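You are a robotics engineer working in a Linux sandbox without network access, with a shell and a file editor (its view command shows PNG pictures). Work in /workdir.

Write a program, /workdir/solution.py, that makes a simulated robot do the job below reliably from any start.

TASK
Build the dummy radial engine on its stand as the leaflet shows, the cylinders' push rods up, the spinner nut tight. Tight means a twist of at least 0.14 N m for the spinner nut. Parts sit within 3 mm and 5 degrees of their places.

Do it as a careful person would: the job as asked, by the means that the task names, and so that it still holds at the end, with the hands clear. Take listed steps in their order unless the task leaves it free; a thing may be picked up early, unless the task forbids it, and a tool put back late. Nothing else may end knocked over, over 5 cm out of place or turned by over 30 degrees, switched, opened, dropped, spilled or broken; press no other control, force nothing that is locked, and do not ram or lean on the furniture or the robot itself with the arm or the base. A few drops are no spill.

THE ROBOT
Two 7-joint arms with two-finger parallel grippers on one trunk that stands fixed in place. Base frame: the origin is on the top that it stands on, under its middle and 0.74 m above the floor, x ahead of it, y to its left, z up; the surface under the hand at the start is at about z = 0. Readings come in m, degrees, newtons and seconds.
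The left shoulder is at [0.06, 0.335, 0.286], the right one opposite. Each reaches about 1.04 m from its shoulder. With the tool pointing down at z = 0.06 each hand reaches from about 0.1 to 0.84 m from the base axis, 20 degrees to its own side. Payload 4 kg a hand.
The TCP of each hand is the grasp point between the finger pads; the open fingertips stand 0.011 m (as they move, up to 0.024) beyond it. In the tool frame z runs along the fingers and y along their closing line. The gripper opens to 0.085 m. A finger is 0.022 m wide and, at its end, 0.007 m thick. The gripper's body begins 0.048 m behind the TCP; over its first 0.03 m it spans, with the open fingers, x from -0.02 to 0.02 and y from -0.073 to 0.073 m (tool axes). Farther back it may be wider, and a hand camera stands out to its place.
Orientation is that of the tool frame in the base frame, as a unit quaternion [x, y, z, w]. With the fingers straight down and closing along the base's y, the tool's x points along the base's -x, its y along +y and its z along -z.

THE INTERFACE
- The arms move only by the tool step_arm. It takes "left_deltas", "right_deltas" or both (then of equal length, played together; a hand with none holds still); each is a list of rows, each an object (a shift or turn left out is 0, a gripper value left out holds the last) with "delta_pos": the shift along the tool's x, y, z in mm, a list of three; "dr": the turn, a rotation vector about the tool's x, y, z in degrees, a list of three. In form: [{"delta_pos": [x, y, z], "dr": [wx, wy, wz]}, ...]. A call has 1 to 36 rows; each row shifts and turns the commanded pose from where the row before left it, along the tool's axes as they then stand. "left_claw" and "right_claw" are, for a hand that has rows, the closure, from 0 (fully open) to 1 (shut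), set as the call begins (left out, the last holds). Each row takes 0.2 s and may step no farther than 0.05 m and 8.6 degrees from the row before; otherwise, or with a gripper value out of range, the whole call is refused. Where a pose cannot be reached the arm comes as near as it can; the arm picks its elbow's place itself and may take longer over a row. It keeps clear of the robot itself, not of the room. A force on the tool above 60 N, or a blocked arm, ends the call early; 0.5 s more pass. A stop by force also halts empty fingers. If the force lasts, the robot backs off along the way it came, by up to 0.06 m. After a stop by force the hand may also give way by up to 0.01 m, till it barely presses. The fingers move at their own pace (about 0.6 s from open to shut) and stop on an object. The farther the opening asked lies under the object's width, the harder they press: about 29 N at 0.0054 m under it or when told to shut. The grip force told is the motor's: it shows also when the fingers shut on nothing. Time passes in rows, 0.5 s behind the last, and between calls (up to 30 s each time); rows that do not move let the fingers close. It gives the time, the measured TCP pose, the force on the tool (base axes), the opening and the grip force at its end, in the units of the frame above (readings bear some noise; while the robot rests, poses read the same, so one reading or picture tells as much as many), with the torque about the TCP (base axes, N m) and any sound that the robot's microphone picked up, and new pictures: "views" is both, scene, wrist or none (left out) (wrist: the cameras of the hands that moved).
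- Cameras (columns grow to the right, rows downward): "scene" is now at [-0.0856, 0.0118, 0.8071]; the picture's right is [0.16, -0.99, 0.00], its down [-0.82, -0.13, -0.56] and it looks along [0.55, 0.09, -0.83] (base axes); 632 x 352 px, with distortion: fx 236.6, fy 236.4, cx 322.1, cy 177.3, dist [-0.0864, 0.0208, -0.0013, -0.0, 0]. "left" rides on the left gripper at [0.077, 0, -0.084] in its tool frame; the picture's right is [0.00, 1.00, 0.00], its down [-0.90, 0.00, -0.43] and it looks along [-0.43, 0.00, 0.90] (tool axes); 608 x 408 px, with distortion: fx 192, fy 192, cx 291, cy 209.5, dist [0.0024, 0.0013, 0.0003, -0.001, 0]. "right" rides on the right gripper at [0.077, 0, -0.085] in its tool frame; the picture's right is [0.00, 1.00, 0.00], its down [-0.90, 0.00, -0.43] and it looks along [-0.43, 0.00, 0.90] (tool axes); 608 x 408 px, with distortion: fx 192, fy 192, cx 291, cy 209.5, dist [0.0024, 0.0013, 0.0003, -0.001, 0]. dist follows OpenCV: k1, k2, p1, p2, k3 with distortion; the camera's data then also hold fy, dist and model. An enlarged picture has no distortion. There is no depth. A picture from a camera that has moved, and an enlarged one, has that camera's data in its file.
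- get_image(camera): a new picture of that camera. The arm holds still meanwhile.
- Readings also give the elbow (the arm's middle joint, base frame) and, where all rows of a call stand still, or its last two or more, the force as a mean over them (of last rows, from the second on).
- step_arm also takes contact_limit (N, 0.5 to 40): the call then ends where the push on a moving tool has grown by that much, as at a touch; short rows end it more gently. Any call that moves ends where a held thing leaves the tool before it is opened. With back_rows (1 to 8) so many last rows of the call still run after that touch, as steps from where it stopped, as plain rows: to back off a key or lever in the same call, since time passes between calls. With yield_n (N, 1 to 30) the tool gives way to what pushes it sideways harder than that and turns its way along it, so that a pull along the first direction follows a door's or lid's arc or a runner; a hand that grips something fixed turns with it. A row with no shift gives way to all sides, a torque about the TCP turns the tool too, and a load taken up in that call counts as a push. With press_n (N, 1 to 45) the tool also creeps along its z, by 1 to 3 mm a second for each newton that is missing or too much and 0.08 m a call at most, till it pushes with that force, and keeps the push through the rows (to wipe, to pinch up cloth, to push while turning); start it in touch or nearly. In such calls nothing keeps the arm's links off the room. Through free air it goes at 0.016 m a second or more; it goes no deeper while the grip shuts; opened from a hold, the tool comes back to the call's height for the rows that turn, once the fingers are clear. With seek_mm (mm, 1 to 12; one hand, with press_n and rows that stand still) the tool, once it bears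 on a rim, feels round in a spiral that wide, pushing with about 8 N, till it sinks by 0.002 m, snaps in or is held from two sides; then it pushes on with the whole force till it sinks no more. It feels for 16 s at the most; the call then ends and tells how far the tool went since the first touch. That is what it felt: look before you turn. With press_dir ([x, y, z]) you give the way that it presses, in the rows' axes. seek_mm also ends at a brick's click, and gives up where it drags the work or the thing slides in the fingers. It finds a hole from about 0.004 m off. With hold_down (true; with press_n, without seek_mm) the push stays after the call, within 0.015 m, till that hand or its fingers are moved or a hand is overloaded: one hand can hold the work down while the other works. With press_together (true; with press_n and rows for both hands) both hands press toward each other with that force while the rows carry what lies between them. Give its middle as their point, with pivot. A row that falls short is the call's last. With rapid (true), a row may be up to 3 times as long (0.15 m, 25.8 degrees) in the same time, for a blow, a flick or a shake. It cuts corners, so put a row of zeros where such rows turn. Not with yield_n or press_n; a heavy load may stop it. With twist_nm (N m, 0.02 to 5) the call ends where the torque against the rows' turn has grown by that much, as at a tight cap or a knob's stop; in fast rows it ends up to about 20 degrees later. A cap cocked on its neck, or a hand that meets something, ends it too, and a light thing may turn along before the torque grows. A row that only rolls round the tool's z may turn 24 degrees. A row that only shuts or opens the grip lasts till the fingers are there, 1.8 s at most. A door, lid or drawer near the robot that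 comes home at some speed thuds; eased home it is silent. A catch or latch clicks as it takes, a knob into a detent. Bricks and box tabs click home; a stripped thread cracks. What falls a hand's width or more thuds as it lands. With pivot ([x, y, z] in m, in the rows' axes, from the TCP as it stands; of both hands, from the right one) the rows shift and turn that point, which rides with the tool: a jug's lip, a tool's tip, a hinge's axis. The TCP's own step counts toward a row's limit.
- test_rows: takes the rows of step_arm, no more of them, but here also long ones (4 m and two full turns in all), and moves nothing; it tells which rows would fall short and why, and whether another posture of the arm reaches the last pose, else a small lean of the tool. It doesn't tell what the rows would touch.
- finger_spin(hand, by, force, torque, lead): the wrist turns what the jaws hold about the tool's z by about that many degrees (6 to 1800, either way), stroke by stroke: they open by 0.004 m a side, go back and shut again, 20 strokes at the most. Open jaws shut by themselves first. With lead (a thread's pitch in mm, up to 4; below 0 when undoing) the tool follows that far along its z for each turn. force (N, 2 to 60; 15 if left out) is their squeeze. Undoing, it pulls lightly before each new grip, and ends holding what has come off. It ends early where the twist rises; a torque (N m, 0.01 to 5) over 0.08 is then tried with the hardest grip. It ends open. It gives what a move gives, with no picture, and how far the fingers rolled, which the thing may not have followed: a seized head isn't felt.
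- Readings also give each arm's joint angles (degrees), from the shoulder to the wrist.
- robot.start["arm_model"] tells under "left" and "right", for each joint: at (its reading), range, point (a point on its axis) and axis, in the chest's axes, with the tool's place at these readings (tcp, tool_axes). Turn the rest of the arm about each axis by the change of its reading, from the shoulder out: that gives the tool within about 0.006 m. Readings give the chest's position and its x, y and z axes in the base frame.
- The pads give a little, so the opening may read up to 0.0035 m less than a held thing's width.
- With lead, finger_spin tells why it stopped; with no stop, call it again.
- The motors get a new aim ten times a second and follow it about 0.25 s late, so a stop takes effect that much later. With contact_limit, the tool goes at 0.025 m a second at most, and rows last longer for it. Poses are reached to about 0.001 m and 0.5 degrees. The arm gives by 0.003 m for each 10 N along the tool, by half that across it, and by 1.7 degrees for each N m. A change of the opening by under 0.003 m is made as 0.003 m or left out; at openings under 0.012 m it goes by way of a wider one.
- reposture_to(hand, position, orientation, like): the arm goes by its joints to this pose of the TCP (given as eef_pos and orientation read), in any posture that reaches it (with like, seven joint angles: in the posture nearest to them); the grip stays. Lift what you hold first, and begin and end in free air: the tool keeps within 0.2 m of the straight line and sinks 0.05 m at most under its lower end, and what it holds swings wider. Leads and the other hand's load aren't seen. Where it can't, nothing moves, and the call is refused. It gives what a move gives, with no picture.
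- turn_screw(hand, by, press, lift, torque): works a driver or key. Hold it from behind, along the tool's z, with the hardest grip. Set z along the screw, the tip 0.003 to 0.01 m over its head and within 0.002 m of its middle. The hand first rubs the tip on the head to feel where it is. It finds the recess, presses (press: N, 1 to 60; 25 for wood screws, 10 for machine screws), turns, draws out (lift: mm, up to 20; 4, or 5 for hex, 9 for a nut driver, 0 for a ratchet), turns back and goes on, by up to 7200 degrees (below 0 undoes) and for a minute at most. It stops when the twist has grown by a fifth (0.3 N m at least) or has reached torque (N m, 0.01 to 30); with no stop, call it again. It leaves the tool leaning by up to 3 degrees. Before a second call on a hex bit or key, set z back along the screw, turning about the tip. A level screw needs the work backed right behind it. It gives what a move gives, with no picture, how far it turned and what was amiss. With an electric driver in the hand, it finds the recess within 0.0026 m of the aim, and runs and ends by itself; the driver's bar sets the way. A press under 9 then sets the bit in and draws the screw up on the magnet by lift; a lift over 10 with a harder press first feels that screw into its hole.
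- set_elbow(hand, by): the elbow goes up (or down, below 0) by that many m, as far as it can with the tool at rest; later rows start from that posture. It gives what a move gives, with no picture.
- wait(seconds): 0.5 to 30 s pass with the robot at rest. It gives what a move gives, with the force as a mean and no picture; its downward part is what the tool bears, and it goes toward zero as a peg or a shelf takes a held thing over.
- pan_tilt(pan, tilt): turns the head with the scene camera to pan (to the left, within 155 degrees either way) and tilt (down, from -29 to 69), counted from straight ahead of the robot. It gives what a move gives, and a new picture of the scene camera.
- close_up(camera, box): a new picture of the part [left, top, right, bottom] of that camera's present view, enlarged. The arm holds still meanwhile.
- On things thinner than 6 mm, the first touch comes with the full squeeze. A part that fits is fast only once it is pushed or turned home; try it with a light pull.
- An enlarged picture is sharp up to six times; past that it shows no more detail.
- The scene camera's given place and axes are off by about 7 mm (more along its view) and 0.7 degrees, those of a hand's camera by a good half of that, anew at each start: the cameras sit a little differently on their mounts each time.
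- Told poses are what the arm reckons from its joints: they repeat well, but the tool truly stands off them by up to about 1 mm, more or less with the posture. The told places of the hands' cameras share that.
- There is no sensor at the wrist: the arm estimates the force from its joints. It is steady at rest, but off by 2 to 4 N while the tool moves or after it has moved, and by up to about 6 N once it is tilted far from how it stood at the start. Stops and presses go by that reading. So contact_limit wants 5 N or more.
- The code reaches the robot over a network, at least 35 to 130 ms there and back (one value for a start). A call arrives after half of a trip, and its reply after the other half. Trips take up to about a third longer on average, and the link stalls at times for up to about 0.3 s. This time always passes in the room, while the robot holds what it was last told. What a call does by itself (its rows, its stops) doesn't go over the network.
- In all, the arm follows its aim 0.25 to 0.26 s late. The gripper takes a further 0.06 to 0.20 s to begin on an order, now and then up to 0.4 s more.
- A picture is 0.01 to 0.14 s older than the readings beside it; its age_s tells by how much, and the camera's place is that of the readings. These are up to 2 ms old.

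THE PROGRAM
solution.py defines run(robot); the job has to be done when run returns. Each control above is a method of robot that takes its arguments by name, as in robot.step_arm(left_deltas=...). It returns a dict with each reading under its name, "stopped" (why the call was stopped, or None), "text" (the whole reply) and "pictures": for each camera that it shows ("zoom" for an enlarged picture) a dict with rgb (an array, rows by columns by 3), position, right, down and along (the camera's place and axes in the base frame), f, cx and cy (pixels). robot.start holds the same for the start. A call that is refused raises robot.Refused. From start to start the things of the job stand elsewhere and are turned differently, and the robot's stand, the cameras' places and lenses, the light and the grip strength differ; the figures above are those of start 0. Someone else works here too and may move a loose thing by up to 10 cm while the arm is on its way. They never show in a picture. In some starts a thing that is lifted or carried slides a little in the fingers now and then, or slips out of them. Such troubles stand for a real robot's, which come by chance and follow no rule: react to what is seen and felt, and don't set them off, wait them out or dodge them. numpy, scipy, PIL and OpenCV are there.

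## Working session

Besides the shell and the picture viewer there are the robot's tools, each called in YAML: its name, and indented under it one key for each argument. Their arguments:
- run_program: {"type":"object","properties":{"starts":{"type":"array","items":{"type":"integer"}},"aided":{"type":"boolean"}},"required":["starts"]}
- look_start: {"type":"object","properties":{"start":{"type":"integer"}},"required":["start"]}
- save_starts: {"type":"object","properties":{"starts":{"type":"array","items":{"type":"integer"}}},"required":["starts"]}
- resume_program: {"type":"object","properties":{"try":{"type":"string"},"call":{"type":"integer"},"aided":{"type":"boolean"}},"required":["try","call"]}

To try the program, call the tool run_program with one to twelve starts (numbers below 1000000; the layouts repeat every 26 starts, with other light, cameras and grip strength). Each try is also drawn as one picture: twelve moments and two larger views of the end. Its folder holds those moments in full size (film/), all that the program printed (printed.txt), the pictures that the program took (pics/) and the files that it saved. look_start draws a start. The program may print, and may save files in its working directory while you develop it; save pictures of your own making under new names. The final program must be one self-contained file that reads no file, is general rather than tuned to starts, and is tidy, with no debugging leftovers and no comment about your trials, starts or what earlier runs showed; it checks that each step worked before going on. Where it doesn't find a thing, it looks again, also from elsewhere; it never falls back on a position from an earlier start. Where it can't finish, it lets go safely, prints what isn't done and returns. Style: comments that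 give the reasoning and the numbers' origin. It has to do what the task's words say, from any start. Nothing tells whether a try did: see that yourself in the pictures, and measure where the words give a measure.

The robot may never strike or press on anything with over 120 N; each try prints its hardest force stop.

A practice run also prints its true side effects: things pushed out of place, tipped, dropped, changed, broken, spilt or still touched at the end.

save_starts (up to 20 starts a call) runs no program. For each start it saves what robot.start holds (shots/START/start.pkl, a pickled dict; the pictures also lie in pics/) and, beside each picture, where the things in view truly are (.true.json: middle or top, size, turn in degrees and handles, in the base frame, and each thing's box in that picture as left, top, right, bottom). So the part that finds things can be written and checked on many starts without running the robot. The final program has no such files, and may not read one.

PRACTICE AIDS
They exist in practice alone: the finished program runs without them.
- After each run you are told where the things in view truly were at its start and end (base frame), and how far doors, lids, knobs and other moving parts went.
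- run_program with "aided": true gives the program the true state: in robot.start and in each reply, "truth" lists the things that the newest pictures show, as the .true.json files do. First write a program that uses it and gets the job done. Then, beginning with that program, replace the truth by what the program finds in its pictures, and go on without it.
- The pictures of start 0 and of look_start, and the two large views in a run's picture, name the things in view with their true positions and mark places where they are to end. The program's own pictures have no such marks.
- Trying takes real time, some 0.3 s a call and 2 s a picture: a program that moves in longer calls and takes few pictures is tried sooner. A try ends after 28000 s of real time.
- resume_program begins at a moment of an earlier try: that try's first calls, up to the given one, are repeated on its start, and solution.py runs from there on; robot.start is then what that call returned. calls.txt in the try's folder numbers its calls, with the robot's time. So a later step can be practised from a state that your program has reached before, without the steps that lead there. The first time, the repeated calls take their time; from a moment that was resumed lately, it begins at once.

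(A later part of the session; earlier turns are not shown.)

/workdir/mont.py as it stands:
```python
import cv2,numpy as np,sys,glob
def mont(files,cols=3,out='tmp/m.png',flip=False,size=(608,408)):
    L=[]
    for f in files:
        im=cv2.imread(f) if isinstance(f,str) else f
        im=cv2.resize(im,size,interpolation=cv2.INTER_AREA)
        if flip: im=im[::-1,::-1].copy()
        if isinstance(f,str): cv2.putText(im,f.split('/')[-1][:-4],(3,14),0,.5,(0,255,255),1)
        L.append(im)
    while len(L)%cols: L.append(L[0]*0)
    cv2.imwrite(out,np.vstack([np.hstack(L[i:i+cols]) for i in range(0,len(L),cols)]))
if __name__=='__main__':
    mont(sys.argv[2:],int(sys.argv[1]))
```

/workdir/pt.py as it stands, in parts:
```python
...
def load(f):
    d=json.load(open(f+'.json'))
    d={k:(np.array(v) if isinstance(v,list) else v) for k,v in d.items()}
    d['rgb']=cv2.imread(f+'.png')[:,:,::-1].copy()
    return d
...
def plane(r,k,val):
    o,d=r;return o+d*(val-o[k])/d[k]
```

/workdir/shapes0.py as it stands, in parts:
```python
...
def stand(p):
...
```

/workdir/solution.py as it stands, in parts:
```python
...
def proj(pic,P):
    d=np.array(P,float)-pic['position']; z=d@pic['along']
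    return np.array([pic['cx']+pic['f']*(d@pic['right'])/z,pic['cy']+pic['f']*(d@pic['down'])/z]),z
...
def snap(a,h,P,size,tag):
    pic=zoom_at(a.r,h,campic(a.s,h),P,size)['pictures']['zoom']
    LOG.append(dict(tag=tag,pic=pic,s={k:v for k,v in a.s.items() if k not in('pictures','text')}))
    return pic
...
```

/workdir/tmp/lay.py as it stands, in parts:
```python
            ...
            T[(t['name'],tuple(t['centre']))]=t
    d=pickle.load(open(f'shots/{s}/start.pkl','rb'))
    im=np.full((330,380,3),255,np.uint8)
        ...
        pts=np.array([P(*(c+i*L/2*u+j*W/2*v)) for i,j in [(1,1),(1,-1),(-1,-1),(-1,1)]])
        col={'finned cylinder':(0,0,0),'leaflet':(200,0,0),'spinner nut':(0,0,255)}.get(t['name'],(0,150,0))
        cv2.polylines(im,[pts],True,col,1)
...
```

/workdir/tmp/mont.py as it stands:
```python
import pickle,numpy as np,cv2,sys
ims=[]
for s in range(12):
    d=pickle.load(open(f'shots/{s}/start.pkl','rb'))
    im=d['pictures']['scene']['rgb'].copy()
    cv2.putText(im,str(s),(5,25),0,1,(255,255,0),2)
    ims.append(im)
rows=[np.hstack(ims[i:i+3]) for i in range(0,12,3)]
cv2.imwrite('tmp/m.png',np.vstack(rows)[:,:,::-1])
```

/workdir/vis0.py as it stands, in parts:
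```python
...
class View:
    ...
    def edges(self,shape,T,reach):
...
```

```bash
cd /workdir; grep -v '^right\|^chest\|^head\|^left_[jeog]\|^t:' runs/009_start1/printed.txt | cut -c1-200; python3 -c "
from mont import *
mont(sorted(glob.glob('runs/009_start1/pics/*zoom.png')),3)"
```

```text
go [0.5 0.3 0.2] [0.4997, 0.2993, 0.1997] None [34.5, 28.4, 45.2, 98.0, -22.0, 63.0, -162.6]
st (0, 0, 0) {} [499.6 299.9 200.1] [0.0, 1.0, 0.0, 0.0] [-0.6, 0.4, 1.6] 0.085 0.0 None 2.8
st (0, 0, 0) {} [499.6 299.9 200.2] [0.0, 1.0, 0.0, 0.0] [-0.6, 0.5, 1.3] 0.085 0.1 None 3.6
st (5, 0, 0) {} [495.1 299.7 199.7] [0.0, 1.0, 0.0, 0.0] [-0.7, -0.4, 1.1] 0.085 0.0 None 4.4
st (-5, 0, 0) {} [500.5 300.1 200.2] [0.0, 1.0, 0.001, 0.0] [-1.0, -0.3, -0.3] 0.085 0.0 None 5.2
st (5, 0, 0) {} [495.1 299.8 199.6] [0.0, 1.0, 0.0, 0.0] [0.4, -0.5, 0.0] 0.085 0.1 None 6.0
st (-5, 0, 0) {} [500.  299.8 200.1] [0.0, 1.0, 0.001, 0.0] [-1.0, -1.3, 0.2] 0.085 0.0 None 6.8
st (0, 0, 5) {} [500.  300.1 195.1] [0.0, 1.0, 0.001, 0.0] [-0.7, -1.2, 1.2] 0.085 0.1 None 7.5
st (0, 0, 5) {} [500.1 300.2 190.1] [0.0, 1.0, 0.0, 0.001] [-0.8, -0.7, 1.8] 0.085 0.0 None 8.3
st (0, 0, 5) {} [500.2 300.  185.6] [0.0, 1.0, 0.0, 0.0] [-1.1, -0.2, 2.7] 0.085 0.0 None 9.1
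st (0, 0, 5) {} [500.2 299.9 179.6] [0.0, 1.0, 0.001, 0.0] [-1.1, -0.9, 2.4] 0.085 0.1 None 9.9
st (0.3, 0, 0) {} [500.4 299.9 180. ] [0.0, 1.0, 0.0, 0.0] [-1.1, -0.9, 2.4] 0.085 0.0 None 10.7
st (0.3, 0, 0) {} [499.4 299.6 179.9] [0.0, 1.0, 0.0, 0.0] [-1.1, -0.8, 1.9] 0.085 0.1 None 11.5
st (0.3, 0, 0) {} [499.5 299.6 180. ] [0.0, 1.0, 0.0, 0.0] [-1.1, -0.9, 1.8] 0.085 0.0 None 12.3
st (0.3, 0, 0) {} [499.5 299.6 179.9] [0.0, 1.0, 0.0, 0.0] [-1.2, -0.9, 2.0] 0.085 0.0 None 13.1
st (0.3, 0, 0) {} [498.5 299.8 180. ] [0.0, 1.0, 0.0, 0.001] [-0.8, -1.1, 1.3] 0.085 0.1 None 13.9
st (0, 0.3, 0) {} [498.5 299.8 179.7] [0.0, 1.0, 0.0, 0.0] [-0.9, -0.9, 1.1] 0.085 0.0 None 14.7
st (0, 0.3, 0) {} [498.5 299.8 179.8] [0.0, 1.0, 0.0, 0.0] [-0.7, -1.1, 1.2] 0.085 0.0 None 15.5
st (0, 0.3, 0) {} [498.  300.7 179.6] [0.0, 1.0, 0.0, 0.0] [-0.7, -1.2, 0.7] 0.085 0.1 None 16.3
st (0, 0.3, 0) {} [498.1 300.5 179.7] [0.0, 1.0, 0.0, 0.0] [-0.6, -1.2, 0.9] 0.085 0.1 None 17.1
st (0, 0.3, 0) {} [499.  300.9 179.8] [0.0, 1.0, 0.0, 0.0] [-0.6, -1.3, 0.6] 0.085 0.0 None 17.9
go [0.575  0.2938 0.2   ] [0.5266, 0.2982, 0.1873] None [47.7, 52.6, 85.6, 94.6, -53.0, 83.6, -175.2]
go [0.575  0.2938 0.028 ] [0.5265, 0.2984, 0.1874] None [47.6, 52.5, 85.5, 94.7, -52.9, 83.6, -175.1]
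st (0, 0, 0) {'left_claw': 1} [526.5 298.4 187.4] [-0.33, 0.944, -0.001, 0.001] [0.9, -1.3, -0.4] 0.0 27.2 None 22.1
st (0, 0, -100) {} [526.2 298.2 287.5] [-0.329, 0.944, -0.001, 0.002] [-0.4, -1.5, 0.1] 0.0 27.5 None 23.4
go [0.4948 0.1715 0.13  ] [0.5265, 0.2978, 0.2862] None [47.4, 53.2, 100.7, 83.5, -53.9, 102.3, -175.2]
go [0.4948 0.1715 0.099 ] [0.5264, 0.2977, 0.2861] None [47.4, 53.2, 100.7, 83.5, -53.9, 102.4, -175.2]
st (0, 0, 30) {'contact_limit': 8} [526.5 297.6 275.8] [-0.333, 0.943, -0.001, 0.001] [-1.0, -0.6, 0.8] 0.0 27.4 None 26.4
left_ft_force: [-1.0, -0.6, 0.8]
left_ft_torque: [0.27, -0.05, 0.1]
left hand out of reach, approached as far as the arm can: row 3 (row 3: the arm would meet the other arm; short by 0.004 m and 0.0 degrees)
left joints allow a turn about the tool's z of: [360.0, 0.0]
st (0, 0, 0) {'press_n': 12} [526.5 297.8 273.3] [-0.333, 0.943, -0.002, 0.001] [-1.0, -0.2, 0.5] 0.0 27.1 None 27.3
left_ft_force: [-1.0, -0.2, 0.5]
left_ft_torque: [0.08, -0.11, 0.04]
left hand out of reach, approached as far as the arm can: row 1 (row 1: the arm would meet the robot's body; short by 0.0 m and 0.0 degrees)
left joints allow a turn about the tool's z of: [360.0, 0.0]
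st (0, 0, 0) {'left_claw': 0.55} [526.5 297.8 273.3] [-0.333, 0.943, -0.001, 0.001] [-0.9, -0.2, 0.7] 0.0378 0.1 None 28.5
st (0, 0, -60) {} [526.1 298.  332.9] [-0.334, 0.943, -0.001, 0.002] [-0.5, -0.8, 0.3] 0.0378 0.0 None 29.6
```

View /workdir/tmp/m.png

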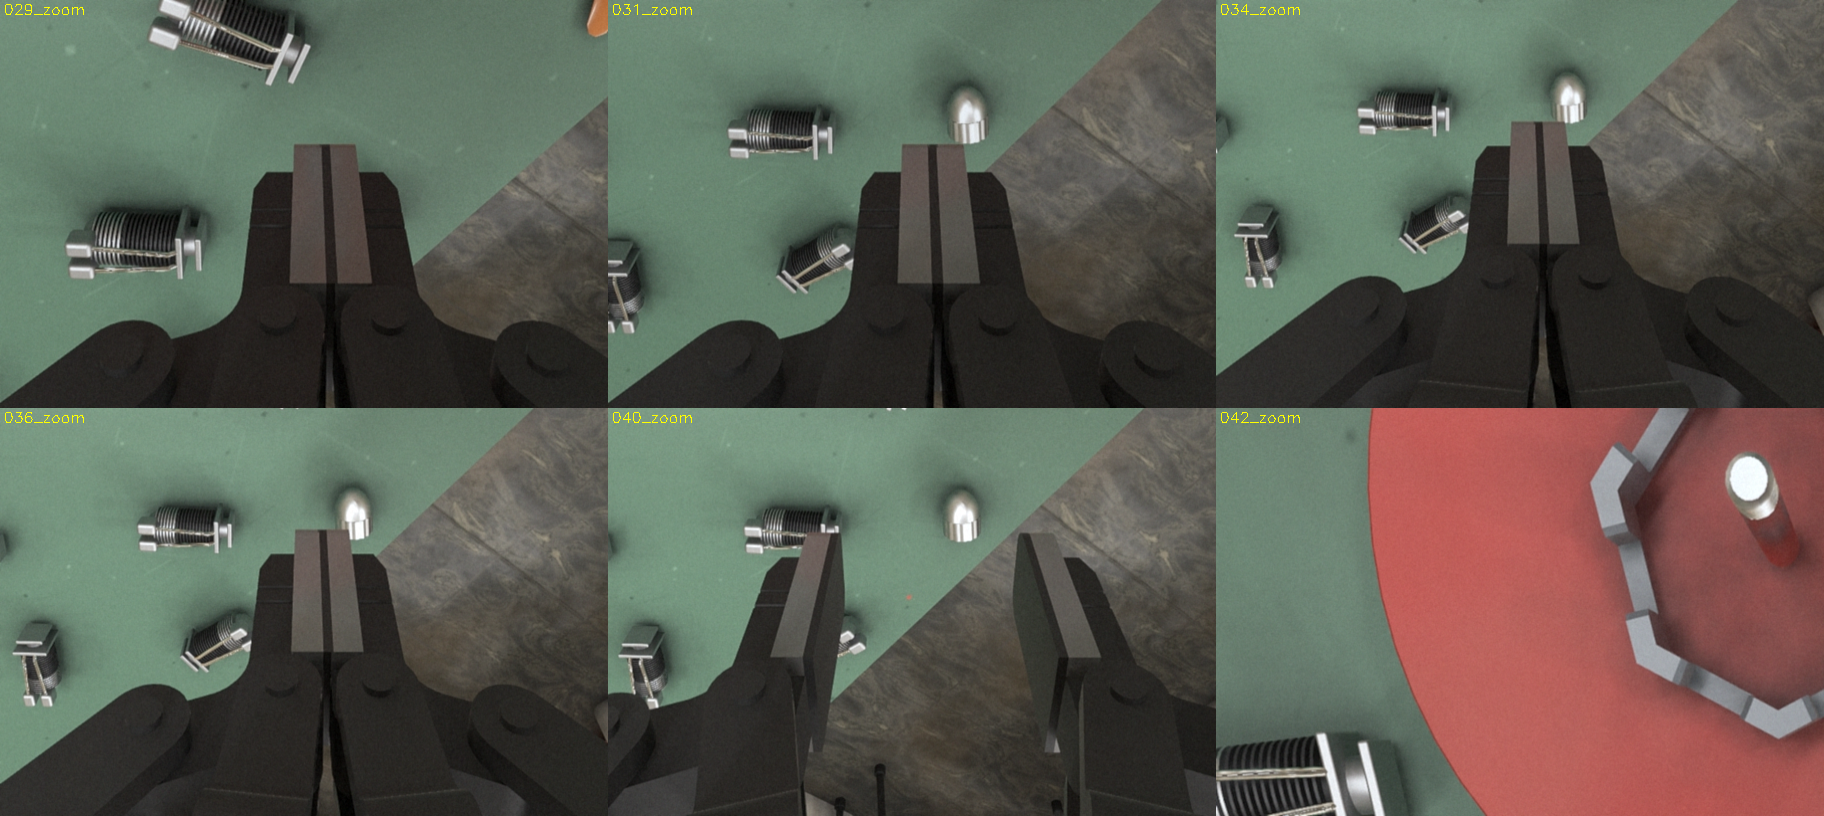

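```bash
cd /workdir
cat > tmp/top.py <<'E'
import pickle,numpy as np,cv2,json
tiles=[]
for s in range(26):
    d=pickle.load(open(f'shots/{s}/start.pkl','rb'));p=d['pictures']['scene']
    X,Y=np.meshgrid(np.arange(1.3,-.4,-.005),np.arange(.85,-.85,-.005),indexing='ij')
    P=np.stack([X,Y,0*X],-1)-p['position'];R=np.column_stack([p['right'],p['down'],p['along']]);Q=P@R
    uv=cv2.projectPoints(Q.reshape(-1,3),np.zeros(3),np.zeros(3),np.array([[p['f'],0,p['cx']],[0,p['fy'],p['cy']],[0,0,1]]),p['dist'])[0].reshape(*X.shape,2).astype(np.float32)
    im=cv2.remap(p['rgb'],uv[...,0],uv[...,1],cv2.INTER_LINEAR)[:,:,::-1].copy()
    for y in(.33,-.33): cv2.circle(im,(int((.85-y)/.005),int((1.3-.06)/.005)),9,(255,0,255),1)
    cv2.putText(im,str(s),(5,25),0,1,(0,255,255),2);tiles.append(im)
sel=[0,1,2,3,5,8,9,12,13,14,16,17,19,20,24]
cv2.imwrite('tmp/m.png',np.vstack([np.hstack([tiles[j] for j in sel[i:i+5]]) for i in range(0,15,5)]))
E
python3 tmp/top.py
```

```text
(no output)
```

View /workdir/tmp/m.png

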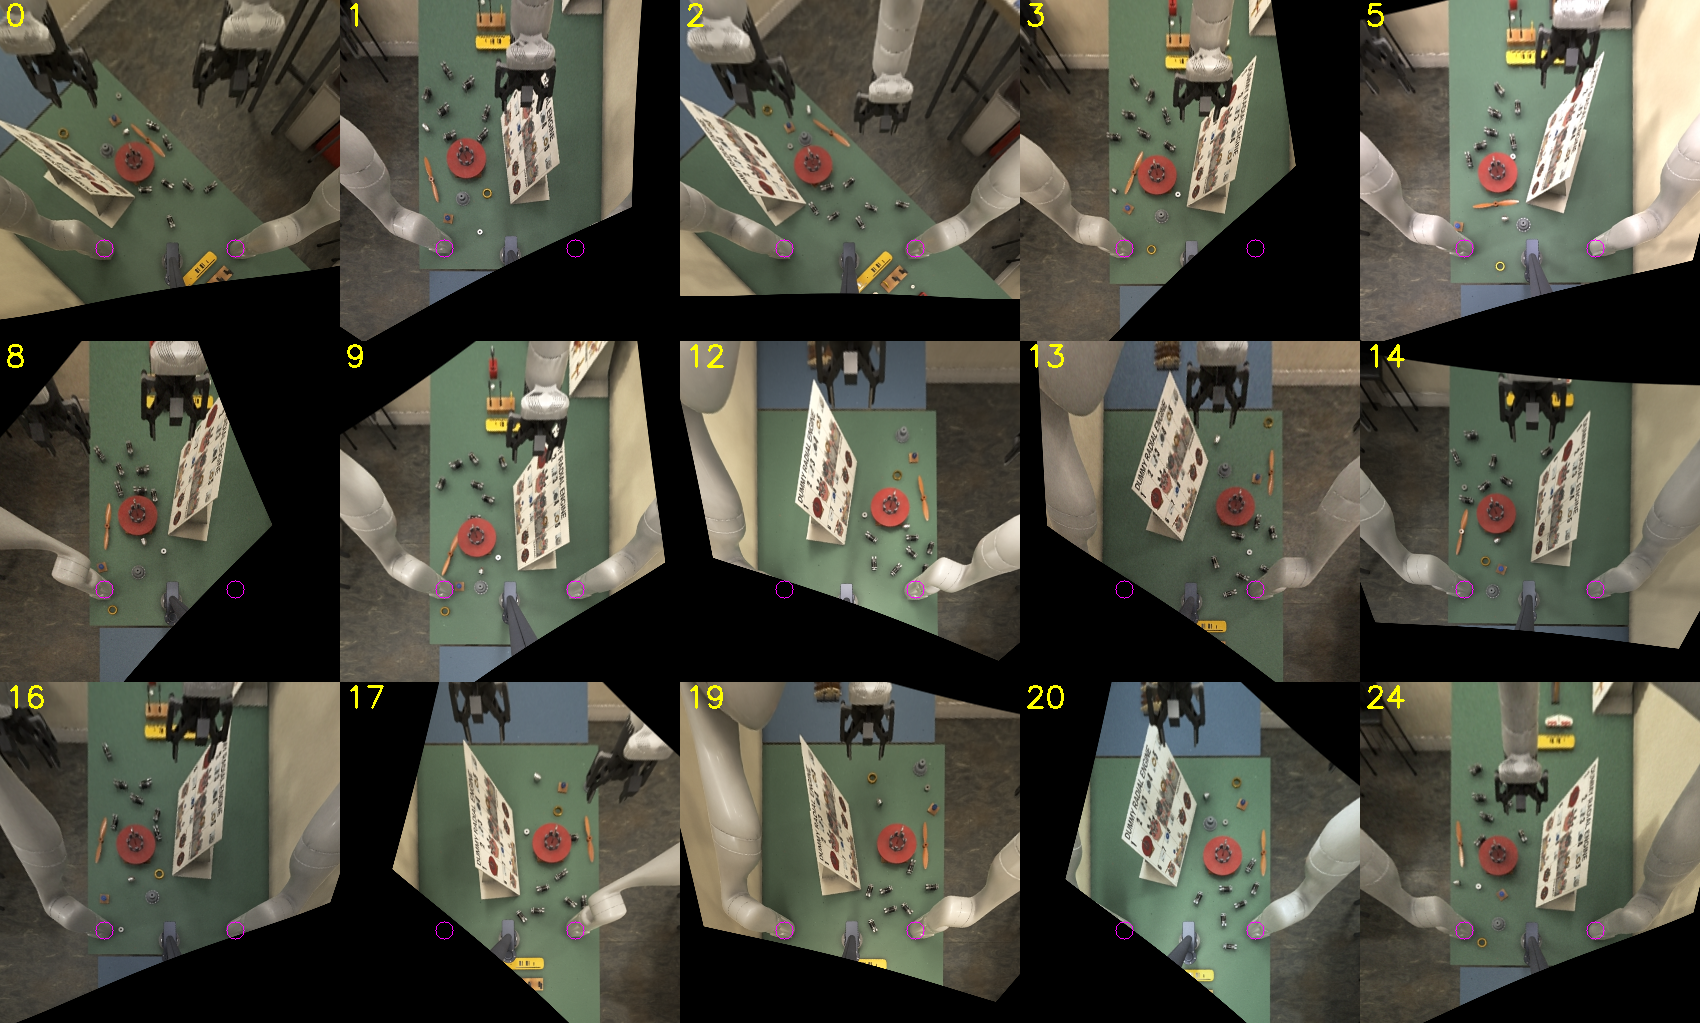

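```bash
cd /workdir; mkdir -p src; cat > src/a_head.py <<'E'
"""Build the dummy radial engine on its stand.

The leaflet's order: seven cylinders into the crankcase's slots (push rods up), then the cover,
the ignition ring, the drive hub, the propeller, the washer and the spinner nut.

The head camera finds the stand, the table, the leaflet and the wall behind it. A hand camera is
calibrated on the stand, and every part is found, measured in the fingers and checked in its place
by fitting a model of its edges to close-ups. Long moves are planned in joint space, since the
robot keeps clear of itself but not of the room.

Lengths are in m and poses are 4 x 4 matrices in the base frame, unless a comment says otherwise.
"""
from functools import cached_property

import cv2
import numpy as np
from numpy.linalg import inv, norm
from scipy.optimize import least_squares
from scipy.spatial import ConvexHull
from scipy.spatial.transform import Rotation

MM = 1e-3
DEG = np.pi / 180
UP = np.array([0.0, 0.0, 1.0])


class Setback(Exception):
    """A step did not work; it may be tried again."""


# ---------------------------------------------------------------- poses

def frame(position=(0, 0, 0), rotation=np.eye(3)):
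    pose = np.eye(4)
    pose[:3, :3], pose[:3, 3] = rotation, position
    return pose


def shift(x=0.0, y=0.0, z=0.0):
    return frame((x, y, z))


def about(axis, degrees):
    return frame(rotation=Rotation.from_euler(axis, degrees, degrees=True).as_matrix())


def nudge(step):
    """The pose of a shift (first three numbers) and a rotation vector (last three)."""
    return frame(step[:3], Rotation.from_rotvec(step[3:]).as_matrix())


def step_of(pose):
    """The inverse of nudge."""
    return np.r_[pose[:3, 3], Rotation.from_matrix(pose[:3, :3]).as_rotvec()]


def apply(pose, points):
    return np.asarray(points) @ pose[:3, :3].T + pose[:3, 3]


def heading(vector):
    return np.degrees(np.arctan2(vector[1], vector[0]))


def angle_between(a, b):
    return np.degrees(np.arctan2(norm(np.cross(a, b)), a @ b))


def off_segment(points, a, b):
    """Distance of points from the segment a-b; all three broadcast."""
    along = b - a
    share = ((points - a) * along).sum(-1) / np.maximum((along * along).sum(-1), 1e-12)
    return norm(points - a - np.clip(share, 0, 1)[..., None] * along, axis=-1)


FINGERS_DOWN = about('x', 180)      # the tool's z down, its x (the camera's side) along x
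ON_ITS_SIDE = about('y', 90)        # lays a z axis along x

E
cat > src/b_shapes.py <<'E'

# ---------------------------------------------------------------- models of the things
# All sizes are in mm and were measured by triangulation from close-ups of the kit.

def box(xs, ys, zs):
    return np.array([[x, y, z] for x in xs for y in ys for z in zs]) * MM


def lathe(*profile, sides=40):
    """Corners of a body of revolution about z, from (radius, height) pairs."""
    a = np.arange(sides) * 2 * np.pi / sides
    return np.vstack([np.column_stack([r * np.cos(a), r * np.sin(a), np.full(sides, z)])
                      for r, z in profile]) * MM


def rounded_box(xs, ys, zs, radius):
    ball = lathe(*[(radius * np.cos(a), radius * np.sin(a)) for a in np.linspace(-90, 90, 9) * DEG],
                 sides=16)
    core = box(*[(low + radius, high - radius) for low, high in (xs, ys, zs)])
    return (core[:, None] + ball).reshape(-1, 3)


class Shape:
    """Convex solids and the edges that a camera can see on them.

    rims are further circles about z as (radius, height, +1 or -1 for the side they face): the
    mouths of holes and seams, which convex solids cannot have.
    """

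    def __init__(self, solids, rims=(), spacing=1.5 * MM):
        hulls = [ConvexHull(corners) for corners in solids]
        self.solids = [hull.points[hull.vertices] for hull in hulls]
        self.planes = [np.unique(hull.equations.round(6), axis=0) for hull in hulls]
        rows = [self._edges_of(k, hull, spacing) for k, hull in enumerate(hulls)]
        for radius, height, side in rims:
            rim = lathe((radius, height), sides=max(24, int(2 * np.pi * radius * MM / spacing)))
            tangent = np.cross(UP, rim) / (radius * MM)
            rows.append(np.hstack([rim, tangent, np.tile(side * UP, (len(rim), 1)), 0 * rim]))
        self.points, self.tangents, self.face_a, self.face_b = np.split(np.vstack(rows), 4, axis=1)
        corners = np.vstack(self.solids)
        self.middle = (corners.min(0) + corners.max(0)) / 2
        self.radius = norm(corners - self.middle, axis=1).max()

    def _edges_of(self, index, hull, spacing):
        """Rows of (point, tangent, normals of both faces) along one solid's exposed edges."""
        rows, normals = [], hull.equations[:, :3]
        for i, (triangle, neighbours) in enumerate(zip(hull.simplices, hull.neighbors)):
            for corner, j in enumerate(neighbours):
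                if i < j and normals[i] @ normals[j] < 0.9999:
                    a, b = hull.points[np.delete(triangle, corner)]
                    count = max(1, round(norm(b - a) / spacing))
                    rest = np.r_[(b - a) / norm(b - a), normals[i], normals[j]]
                    rows += [np.r_[a + (b - a) * (k + 0.5) / count, rest] for k in range(count)]
        rows = np.array(rows)
        for k, planes in enumerate(self.planes):
            if k != index:
                rows = rows[(rows[:, :3] @ planes[:, :3].T + planes[:, 3]).max(1) > 0.02 * MM]
        return rows

    def hides(self, eye, points):
        """Which points this shape hides from the eye (both in the shape's frame)."""
        rays = points - eye
        end = 1 - 0.3 * MM / norm(rays, axis=1)
        hidden = np.zeros(len(points), bool)
        for planes in self.planes:
            rate = rays @ planes[:, :3].T + 1e-12
            at = -(planes[:, :3] @ eye + planes[:, 3] + 0.03 * MM) / rate
            enter, leave = np.where(rate < 0, at, 0).max(1), np.where(rate > 0, at, 1).min(1)
            hidden |= enter < np.minimum(leave, end)
        return hidden

    def edges_seen(self, eye):
        """Points and tangents of the outline and of the creases (over 30 degrees) in sight."""
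        front_a = ((eye - self.points) * self.face_a).sum(1) > 0
        front_b = ((eye - self.points) * self.face_b).sum(1) > 0
        crease = (self.face_a * self.face_b).sum(1) < 0.85
        index = np.flatnonzero((front_a != front_b) | (front_a & crease))
        index = index[~self.hides(eye, self.points[index])]
        return self.points[index], self.tangents[index]


def stand_shape():
    """Origin on the shaft's axis at the red plate's top, x through the middle of a slot.

    The crankcase is a heptagonal wall from 30 to 35 mm out and 24.5 mm high. Its slots are
    14.7 mm wide, chamfered at the mouth, and end 6 mm over the plate.
    """
    mitre = np.tan(np.pi / 7)
    solids = [lathe((92, -4), (92, 0), sides=96), lathe((4, 0), (4, 91.8), (3, 96), sides=24)]
    for k in range(7):
        for side in (1, -1):
            post = [[r, side * t, z] for r in (30, 35.1) for t, z in
                    ((7.35, 0), (7.35, 23.15), (8.7, 24.5), (r * mitre, 24.5), (r * mitre, 0))]
            solids.append(apply(about('z', k * 360 / 7), np.array(post) * MM))
        solids.append(apply(about('z', k * 360 / 7), box((30, 35.1), (-7.35, 7.35), (0, 6))))
    return Shape(solids, spacing=2.5 * MM)


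def cylinder_shape():
    """Origin in the neck between the two flanges, x toward the head, the push rods on top."""
    rod = apply(ON_ITS_SIDE, lathe((1, 0), sides=12))
    solids = [box((-5.55, -3.15), (-9.9, 9.9), (-9.7, 9.7)),
              box((3.2, 5.75), (-12.85, 12.85), (-12.7, 12.7)),
              apply(ON_ITS_SIDE, lathe((7, -3.15), (7, 3.2), sides=24)),
              apply(ON_ITS_SIDE, lathe((12.6, 5.75), (12.6, 46.5), sides=24))]
    for side in (1, -1):
        solids.append(rounded_box((44.75, 57.65), (2.8, 11.15), (5.4, 18.1), 2.5) * [1, side, 1])
        ends = np.array([[8.7, side * 4.2, 14.2], [44.75, side * 6.6, 15.3]]) * MM
        solids.append(np.vstack([rod + end for end in ends]))
    return Shape(solids)


def disc(radius, height, chamfer):
    return lathe((radius - chamfer, 0), (radius, chamfer), (radius, height - chamfer),
                 (radius - chamfer, height))


def disc_shape(radius, height, chamfer, bore=4.2):
    return Shape([disc(radius, height, chamfer)], [(bore, height, 1), (bore, 0, -1)])


def cover_shape():
    return Shape([lathe((34.5, 0), (34.5, 4), sides=64), lathe((28.4, 4), (24, 14)),
                  lathe((15, 14), (15, 28.8), (13.8, 30))], [(4.2, 30, 1), (4.2, 0, -1)])


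def propeller_shape():
    """The hub, and the blades along x as flat outlines at half its height."""
    outline = ((12, 5.5), (45, 11.5), (65, 12), (90, 9), (108, 5), (114, 1))
    blade = np.array([[r, side * half, z] for r, half in outline
                      for side in (1, -1) for z in (5.9, 6.1)]) * MM
    return Shape([disc(12, 12, 0.4), blade, blade * [-1, 1, 1]], [(4.2, 12, 1), (4.2, 0, -1)])


def nut_shape():
    """A fluted collar 15 mm high under a dome."""
    profile = ((13, 0), (13, 15), (12.4, 19.5), (10.4, 25), (7.6, 29), (4, 31.8), (1, 33))
    return Shape([lathe(*profile, sides=32)], [(4.2, 0, -1), (13.1, 15, 1), (13.1, 15, -1)])


class Kind:
    """One kind of part.

    rests: the poses in which it can lie on the table, the usual ones first; usual: how many.
    width: what the fingers span; hold: where their tips go (x and z in the part's frame).
    turns: the headings, in the part's frame, that the hand may have when it is fitted.
    """

    def __init__(self, name, shape, colour, rests, width, hold, turns=range(0, 360, 20), usual=1):
        self.name, self.shape, self.colour, self.rests = name, shape, colour, rests
        self.width, self.hold, self.turns, self.usual = width * MM, np.array(hold) * MM, turns, usual
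        self.round = len(turns) > 2


def resting(height, rotation=np.eye(4)):
    return shift(z=height * MM) @ rotation


FLAT = resting(0)
CYLINDER = Kind('cylinder', cylinder_shape(), 'grey', width=26, hold=(24, -8), turns=[0], rests=[
    resting(13), resting(13, about('x', 90)), resting(13, about('x', -90)),
    resting(12.5, about('x', 180) @ about('y', 6)), resting(5.5, about('y', -90))])
COVER = Kind('cover', cover_shape(), 'grey', [FLAT, resting(30, about('x', 180))], 30, (0, 17))
RING = Kind('ignition ring', disc_shape(23, 10, 2, bore=16.5), 'gold', [FLAT], 46, (0, 1.8))
HUB = Kind('drive hub', disc_shape(13, 12, 0.4), 'grey', [FLAT, resting(13, ON_ITS_SIDE)], 26, (0, 2.5))
PROPELLER = Kind('propeller', propeller_shape(), 'wood', [FLAT], 24, (0, 2.5), turns=[0, 180])
WASHER = Kind('washer', disc_shape(12, 4, 0.4), 'blue', [resting(14), FLAT], 24, (0, -1), usual=2)
NUT = Kind('spinner nut', nut_shape(), 'grey', [resting(13, ON_ITS_SIDE), FLAT], 26, (0, 3), usual=2)
KINDS = (CYLINDER, COVER, RING, HUB, PROPELLER, WASHER, NUT)

STAND = stand_shape()
PLATE_HEIGHT, PLATE_RADIUS = 43 * MM, 92 * MM
WALL_TOP, SHAFT_TOP = 24.5 * MM, 96 * MM

# The leaflet is an A3 board that leans back; its origin is the middle of its lower edge and it
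# faces +y. With its prop it fills a wedge 193 mm deep.
LEAFLET_BOARD = np.array([[x, y, z] for x in (-210, 210) for y, z in ((0, 3), (-134, 265))]) * MM
LEAFLET = Shape([np.vstack([LEAFLET_BOARD, box((-210, 210), (0, -193), (0,))])], spacing=10 * MM)

E
cat > src/c_view.py <<'E'

# ---------------------------------------------------------------- pictures

TABLE_TINT = np.array([-0.29, -0.22])       # the green top's log(R/G), log(B/G) in white light


class View:
    """One picture, free of distortion, with its camera's pose (x right, y down, z along)."""

    def __init__(self, picture, correction=np.eye(4)):
        self.rgb, self.f = np.ascontiguousarray(picture['rgb']), picture['f']
        self.centre = np.array([picture['cx'], picture['cy']])
        if picture.get('dist') is not None:
            lens = np.array([[self.f, 0, self.centre[0]], [0, self.f, self.centre[1]], [0, 0, 1]])
            self.rgb = cv2.undistort(self.rgb, lens, np.asarray(picture['dist'], float))
        axes = np.column_stack([picture['right'], picture['down'], picture['along']])
        self.told = frame(picture['position'], Rotation.from_matrix(axes).as_matrix())
        self.pose = self.told @ correction
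        self.size = np.array(self.rgb.shape[1::-1])
        self.screens = []           # (shape, pose) of things that may stand in front of others

    @property
    def eye(self):
        return self.pose[:3, 3]

    def project(self, points):
        local = apply(inv(self.pose), points)
        return local[..., :2] / np.maximum(local[..., 2:], 0.01) * self.f + self.centre

    def on_level(self, pixels, height):
        """Where the pixels' rays meet a level plane."""
        flat = (np.asarray(pixels, float) - self.centre) / self.f
        rays = np.concatenate([flat, np.ones_like(flat[..., :1])], -1) @ self.pose[:3, :3].T
        return self.eye + rays * (height - self.eye[2]) / np.minimum(rays[..., 2:], -1e-3)

    def scale(self, point):
        """Pixels per m at a point."""
        return self.f / max(apply(inv(self.pose), point)[2], 0.01)

    def shows(self, points, margin=0):
        pixels = self.project(points)
        return ((pixels >= margin) & (pixels <= self.size - 1 - margin)).all(-1)

    def sample(self, image, points):
        """An image's values where points appear; 0 outside the picture."""
        u, v = np.moveaxis(np.clip(self.project(points).round(), 0, self.size - 1).astype(int), -1, 0)
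        return image[v, u] * self.shows(points)

    def blank(self):
        return np.zeros(self.rgb.shape[:2], np.uint8)

    def silhouette(self, shape, pose):
        mask = self.blank()
        for solid in shape.solids:
            pixels = np.clip(self.project(apply(pose, solid)), -4000, 4000).round().astype(np.int32)
            cv2.fillConvexPoly(mask, cv2.convexHull(pixels), 1)
        return mask

    def balls(self, centres, radii):
        """The mask of spheres, each drawn as the hull of points on it."""
        mask, ball = self.blank(), lathe((0, -1), (0.7, -0.7), (1, 0), (0.7, 0.7), (0, 1), sides=12) / MM
        for centre, radius in zip(centres, radii):
            if apply(inv(self.pose), centre)[2] > radius + 0.01:
                pixels = np.clip(self.project(centre + radius * ball), -4000, 4000)
                cv2.fillConvexPoly(mask, cv2.convexHull(pixels.astype(np.int32)), 1)
        return mask

    # ---- colours

    @cached_property
    def colours(self):
        """Masks by colour. Tints are taken against the table's, which cancels the light's cast."""
        logs = np.log(cv2.GaussianBlur(self.rgb.astype(np.float32), (0, 0), 1.2) + 4)
        tint = logs[..., ::2] - logs[..., 1:2]
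        table_tint = TABLE_TINT
        for spread in (0.2, 0.12, 0.08):
            near = norm(tint - table_tint, axis=2) < spread
            if near.mean() > 0.03:
                table_tint = np.median(tint[near], axis=0)
        red, blue = np.moveaxis(tint - table_tint + TABLE_TINT, 2, 0)
        table = norm(tint - table_tint, axis=2) < 0.15
        if table.any():                     # shadows keep 0.35 of the table's light, fins less
            light = logs[..., 1] - np.median(logs[..., 1][table])
            table &= (light > np.log(0.35)) & (light < np.log(2))
        return {'table': table,
                'grey': ~table & (np.abs(red) < 0.3) & (blue > -0.4) & (blue < 0.3),
                'gold': (blue < -0.75) & (blue < -0.55 - 0.75 * red),
                'wood': (red > 0.2) & (blue < -0.2) & (blue < 0.05 - 0.55 * red) & (blue > -0.55 - 0.75 * red),
                'blue': (blue > 0.35) & (red < -0.3),
                'red': (red > 0.5) & (blue > -0.35)}

    # ---- edges

    @cached_property
    def soft(self):
        """Smoothed, with the darks lifted so that edges in shadow count as well."""
        return cv2.GaussianBlur(np.sqrt(self.rgb.astype(np.float32) * 255), (0, 0), 1.0)

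    def expected_edges(self, shape, pose):
        """A shape's visible edge points, their pixels and the edges' normals in the picture."""
        points, tangents = shape.edges_seen(apply(inv(pose), self.eye))
        for screen, where in self.screens:
            free = ~screen.hides(apply(inv(where), self.eye), apply(inv(where) @ pose, points))
            points, tangents = points[free], tangents[free]
        pixels = self.project(apply(pose, points))
        along = self.project(apply(pose, points + 0.1 * MM * tangents)) - pixels
        return points, pixels, along[:, ::-1] * [-1, 1] / (norm(along, axis=1)[:, None] + 1e-12)

    def nearest_edges(self, pixels, normals, reach):
        """How far along each normal the likeliest edge lies (pixels; nan where there is none)."""
        steps = np.arange(-reach - 1, reach + 1.01, 0.5)
        line = pixels[:, None] + normals[:, None] * steps[:, None]
        aside = normals[:, None, ::-1] * [1, -1]
        profile = sum(cv2.remap(self.soft, (line + k * aside).astype(np.float32), None, cv2.INTER_LINEAR,
                                borderMode=cv2.BORDER_REPLICATE) for k in (-2, 0, 2)) / 3
        slope = norm(profile[:, 2:] - profile[:, :-2], axis=2)
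        before, here, after, steps = slope[:, :-2], slope[:, 1:-1], slope[:, 2:], steps[2:-2]
        peaks = (here >= before) & (here > after) & (here > 2)      # grain stays under 2 levels a pixel
        merit = peaks * np.sqrt(here) * np.exp(-(steps / reach) ** 2)
        best = np.arange(len(merit)), merit.argmax(1)
        fine = 0.25 * (before - after)[best] / np.minimum((before - 2 * here + after)[best], -1e-6)
        return np.where(merit[best] > 0, steps[best[1]] + fine, np.nan)

    def refine(self, shape, pose, leeway, reaches=(6, 4, 3, 3)):
        """Pull a shape's pose onto the picture's edges; also gives the share of edges that agree.

        leeway: how far it may be off along the base's x, y, z (mm) and about them (degrees).
        """
        leeway = np.maximum(leeway, 1e-4) * np.repeat([MM, DEG], 3)
        pivot = frame(apply(pose, shape.middle))
        local, step, share = inv(pivot) @ pose, np.zeros(6), 0.0
        for reach in reaches:
            points, pixels, normals = self.expected_edges(shape, pivot @ nudge(step) @ local)
            inside = ((pixels > 2) & (pixels < self.size - 3)).all(1)
            if inside.sum() < 20:
                return pose, 0.0
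            points, pixels, normals = apply(local, points[inside]), pixels[inside], normals[inside]
            gap = np.nan_to_num(self.nearest_edges(pixels, normals, reach), nan=1e3)
            slopes = np.column_stack([
                ((self.project(apply(pivot @ nudge(step + 1e-6 * unit), points)) - pixels) * normals).sum(1)
                for unit in np.eye(6)]) / 1e-6
            change = np.zeros(6)
            for _ in range(4):      # neighbouring points err alike, so each counts for a ninth
                weights = 1 / (1 + ((gap - slopes @ change) / max(1, reach / 3)) ** 2) ** 2 / 9
                change = np.linalg.solve(slopes.T @ (slopes * weights[:, None]) + np.diag(leeway ** -2),
                                         slopes.T @ (weights * gap) - step / leeway ** 2)
            step += change
            share = np.mean(np.abs(gap - slopes @ change) < 1.5)
        return pivot @ nudge(step) @ local, share

    def shrunk(self, factor):
        small = View.__new__(View)
        small.rgb = cv2.resize(self.rgb, None, fx=factor, fy=factor, interpolation=cv2.INTER_AREA)
        small.f, small.centre = self.f * factor, (self.centre + 0.5) * factor - 0.5
        small.pose, small.screens, small.size = self.pose, self.screens, np.array(small.rgb.shape[1::-1])
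        return small

    @cached_property
    def edge_maps(self):
        """For eight directions of the normal: how well each pixel passes for such an edge."""
        dx, dy = (cv2.Sobel(self.soft, cv2.CV_32F, k, 1 - k) / 8 for k in (1, 0))
        whole = (dx ** 2 + dy ** 2).sum(2) + 1e-6
        maps = []
        for a in np.arange(8) * np.pi / 8:
            across = ((dx * np.cos(a) + dy * np.sin(a)) ** 2).sum(2)
            maps.append((across / whole) ** 2 * np.sqrt(whole) / (np.sqrt(whole) + 6))
        return np.array(maps, np.float32)

    def search(self, shape, poses, reach, mask=None, keep=3):
        """Slide each pose level by up to reach; the best few as (merit, pose), best first.

        The merit is the edges' mean response and, with a mask, how much more of the silhouette
        it fills than of a band around it.
        """
        middle = apply(poses[0], shape.middle)
        factor = min(1.0, 1 / (0.7 * MM * self.scale(middle)))       # 0.7 mm a pixel is enough here
        small = self.shrunk(factor) if factor < 1 else self
        span = int(reach * small.scale(middle)) + 2
        band = max(2, int(3 * MM * small.scale(middle)))
        maps = np.pad(small.edge_maps, ((0, 0), (span, span), (span, span)))
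        windows = np.lib.stride_tricks.sliding_window_view(maps, (2 * span + 1,) * 2, axis=(1, 2))
        if mask is not None:
            mask = np.pad(cv2.resize(mask.astype(np.float32), tuple(small.size), interpolation=cv2.INTER_AREA), span)
        found = []
        for pose in poses:
            _, pixels, normals = small.expected_edges(shape, pose)
            inside = ((pixels >= 0) & (pixels <= small.size - 1)).all(1)
            if inside.sum() < 20:
                continue
            some = np.flatnonzero(inside)[::max(1, inside.sum() // 150)]
            u, v = pixels[some].round().astype(int).T
            bins = np.round(np.arctan2(normals[some, 1], normals[some, 0]) * 8 / np.pi).astype(int) % 8
            merit = windows[bins, v, u].mean(0)
            if mask is not None:
                body = small.silhouette(shape, pose)
                grown = cv2.dilate(body, np.ones((2 * band + 1,) * 2, np.uint8))
                x, y, w, h = cv2.boundingRect(grown)
                weights = body / body.sum() - (grown - body) / max(1, (grown - body).sum())
                merit = merit + cv2.matchTemplate(mask[y:y + h + 2 * span, x:x + w + 2 * span],
                                                  weights[y:y + h, x:x + w].astype(np.float32), cv2.TM_CCORR)
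            row, column = np.unravel_index(merit.argmax(), merit.shape)
            middle = apply(pose, shape.middle)
            moved = small.on_level(small.project(middle) + [column - span, row - span], middle[2])
            found.append((float(merit.max()), frame(moved - middle) @ pose))
        return sorted(found, key=lambda item: -item[0])[:keep]

E
cat > build.sh <<'E'
#!/bin/bash
# usage: build.sh [devhook.py]
cat src/*.py > solution.py
[ -n "$1" ] && cat "$1" >> solution.py
cat src/*.py > sol.py
E
chmod +x build.sh; ./build.sh; python3 -c "
import time;t=time.time()
from sol import *
print(time.time()-t,[(k.name,len(k.shape.points)) for k in KINDS],len(STAND.points))
import pickle
from mont import mont
out=[]
pal={'table':(0,90,0),'grey':(200,200,200),'gold':(0,220,255),'wood':(40,100,200),'blue':(255,50,0),'red':(0,0,255)}
def seg(v):
    im=np.zeros_like(v.rgb)
    for k,c in pal.items(): im[v.colours[k]]=c
    return im
for s,c in ((0,'scene'),(4,'scene'),(20,'scene'),(5,'scene'),(13,'scene'),(12,'scene'),(2,'right'),(12,'right'),(4,'left')):
    d=pickle.load(open(f'shots/{s}/start.pkl','rb'));out.append(seg(View(d['pictures'][c])))
L=pickle.load(open('runs/008_start1/log.pkl','rb'))
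for t in ('cyl','hub','washer'): out.append(seg(View([l for l in L if l['tag']==t][0]['pic'])))
mont(out,3,size=(560,340))
"
```

```text
0.6406188011169434 [('cylinder', 2578), ('cover', 1456), ('ignition ring', 778), ('drive hub', 568), ('propeller', 1170), ('washer', 368), ('spinner nut', 1252)] 1994
```

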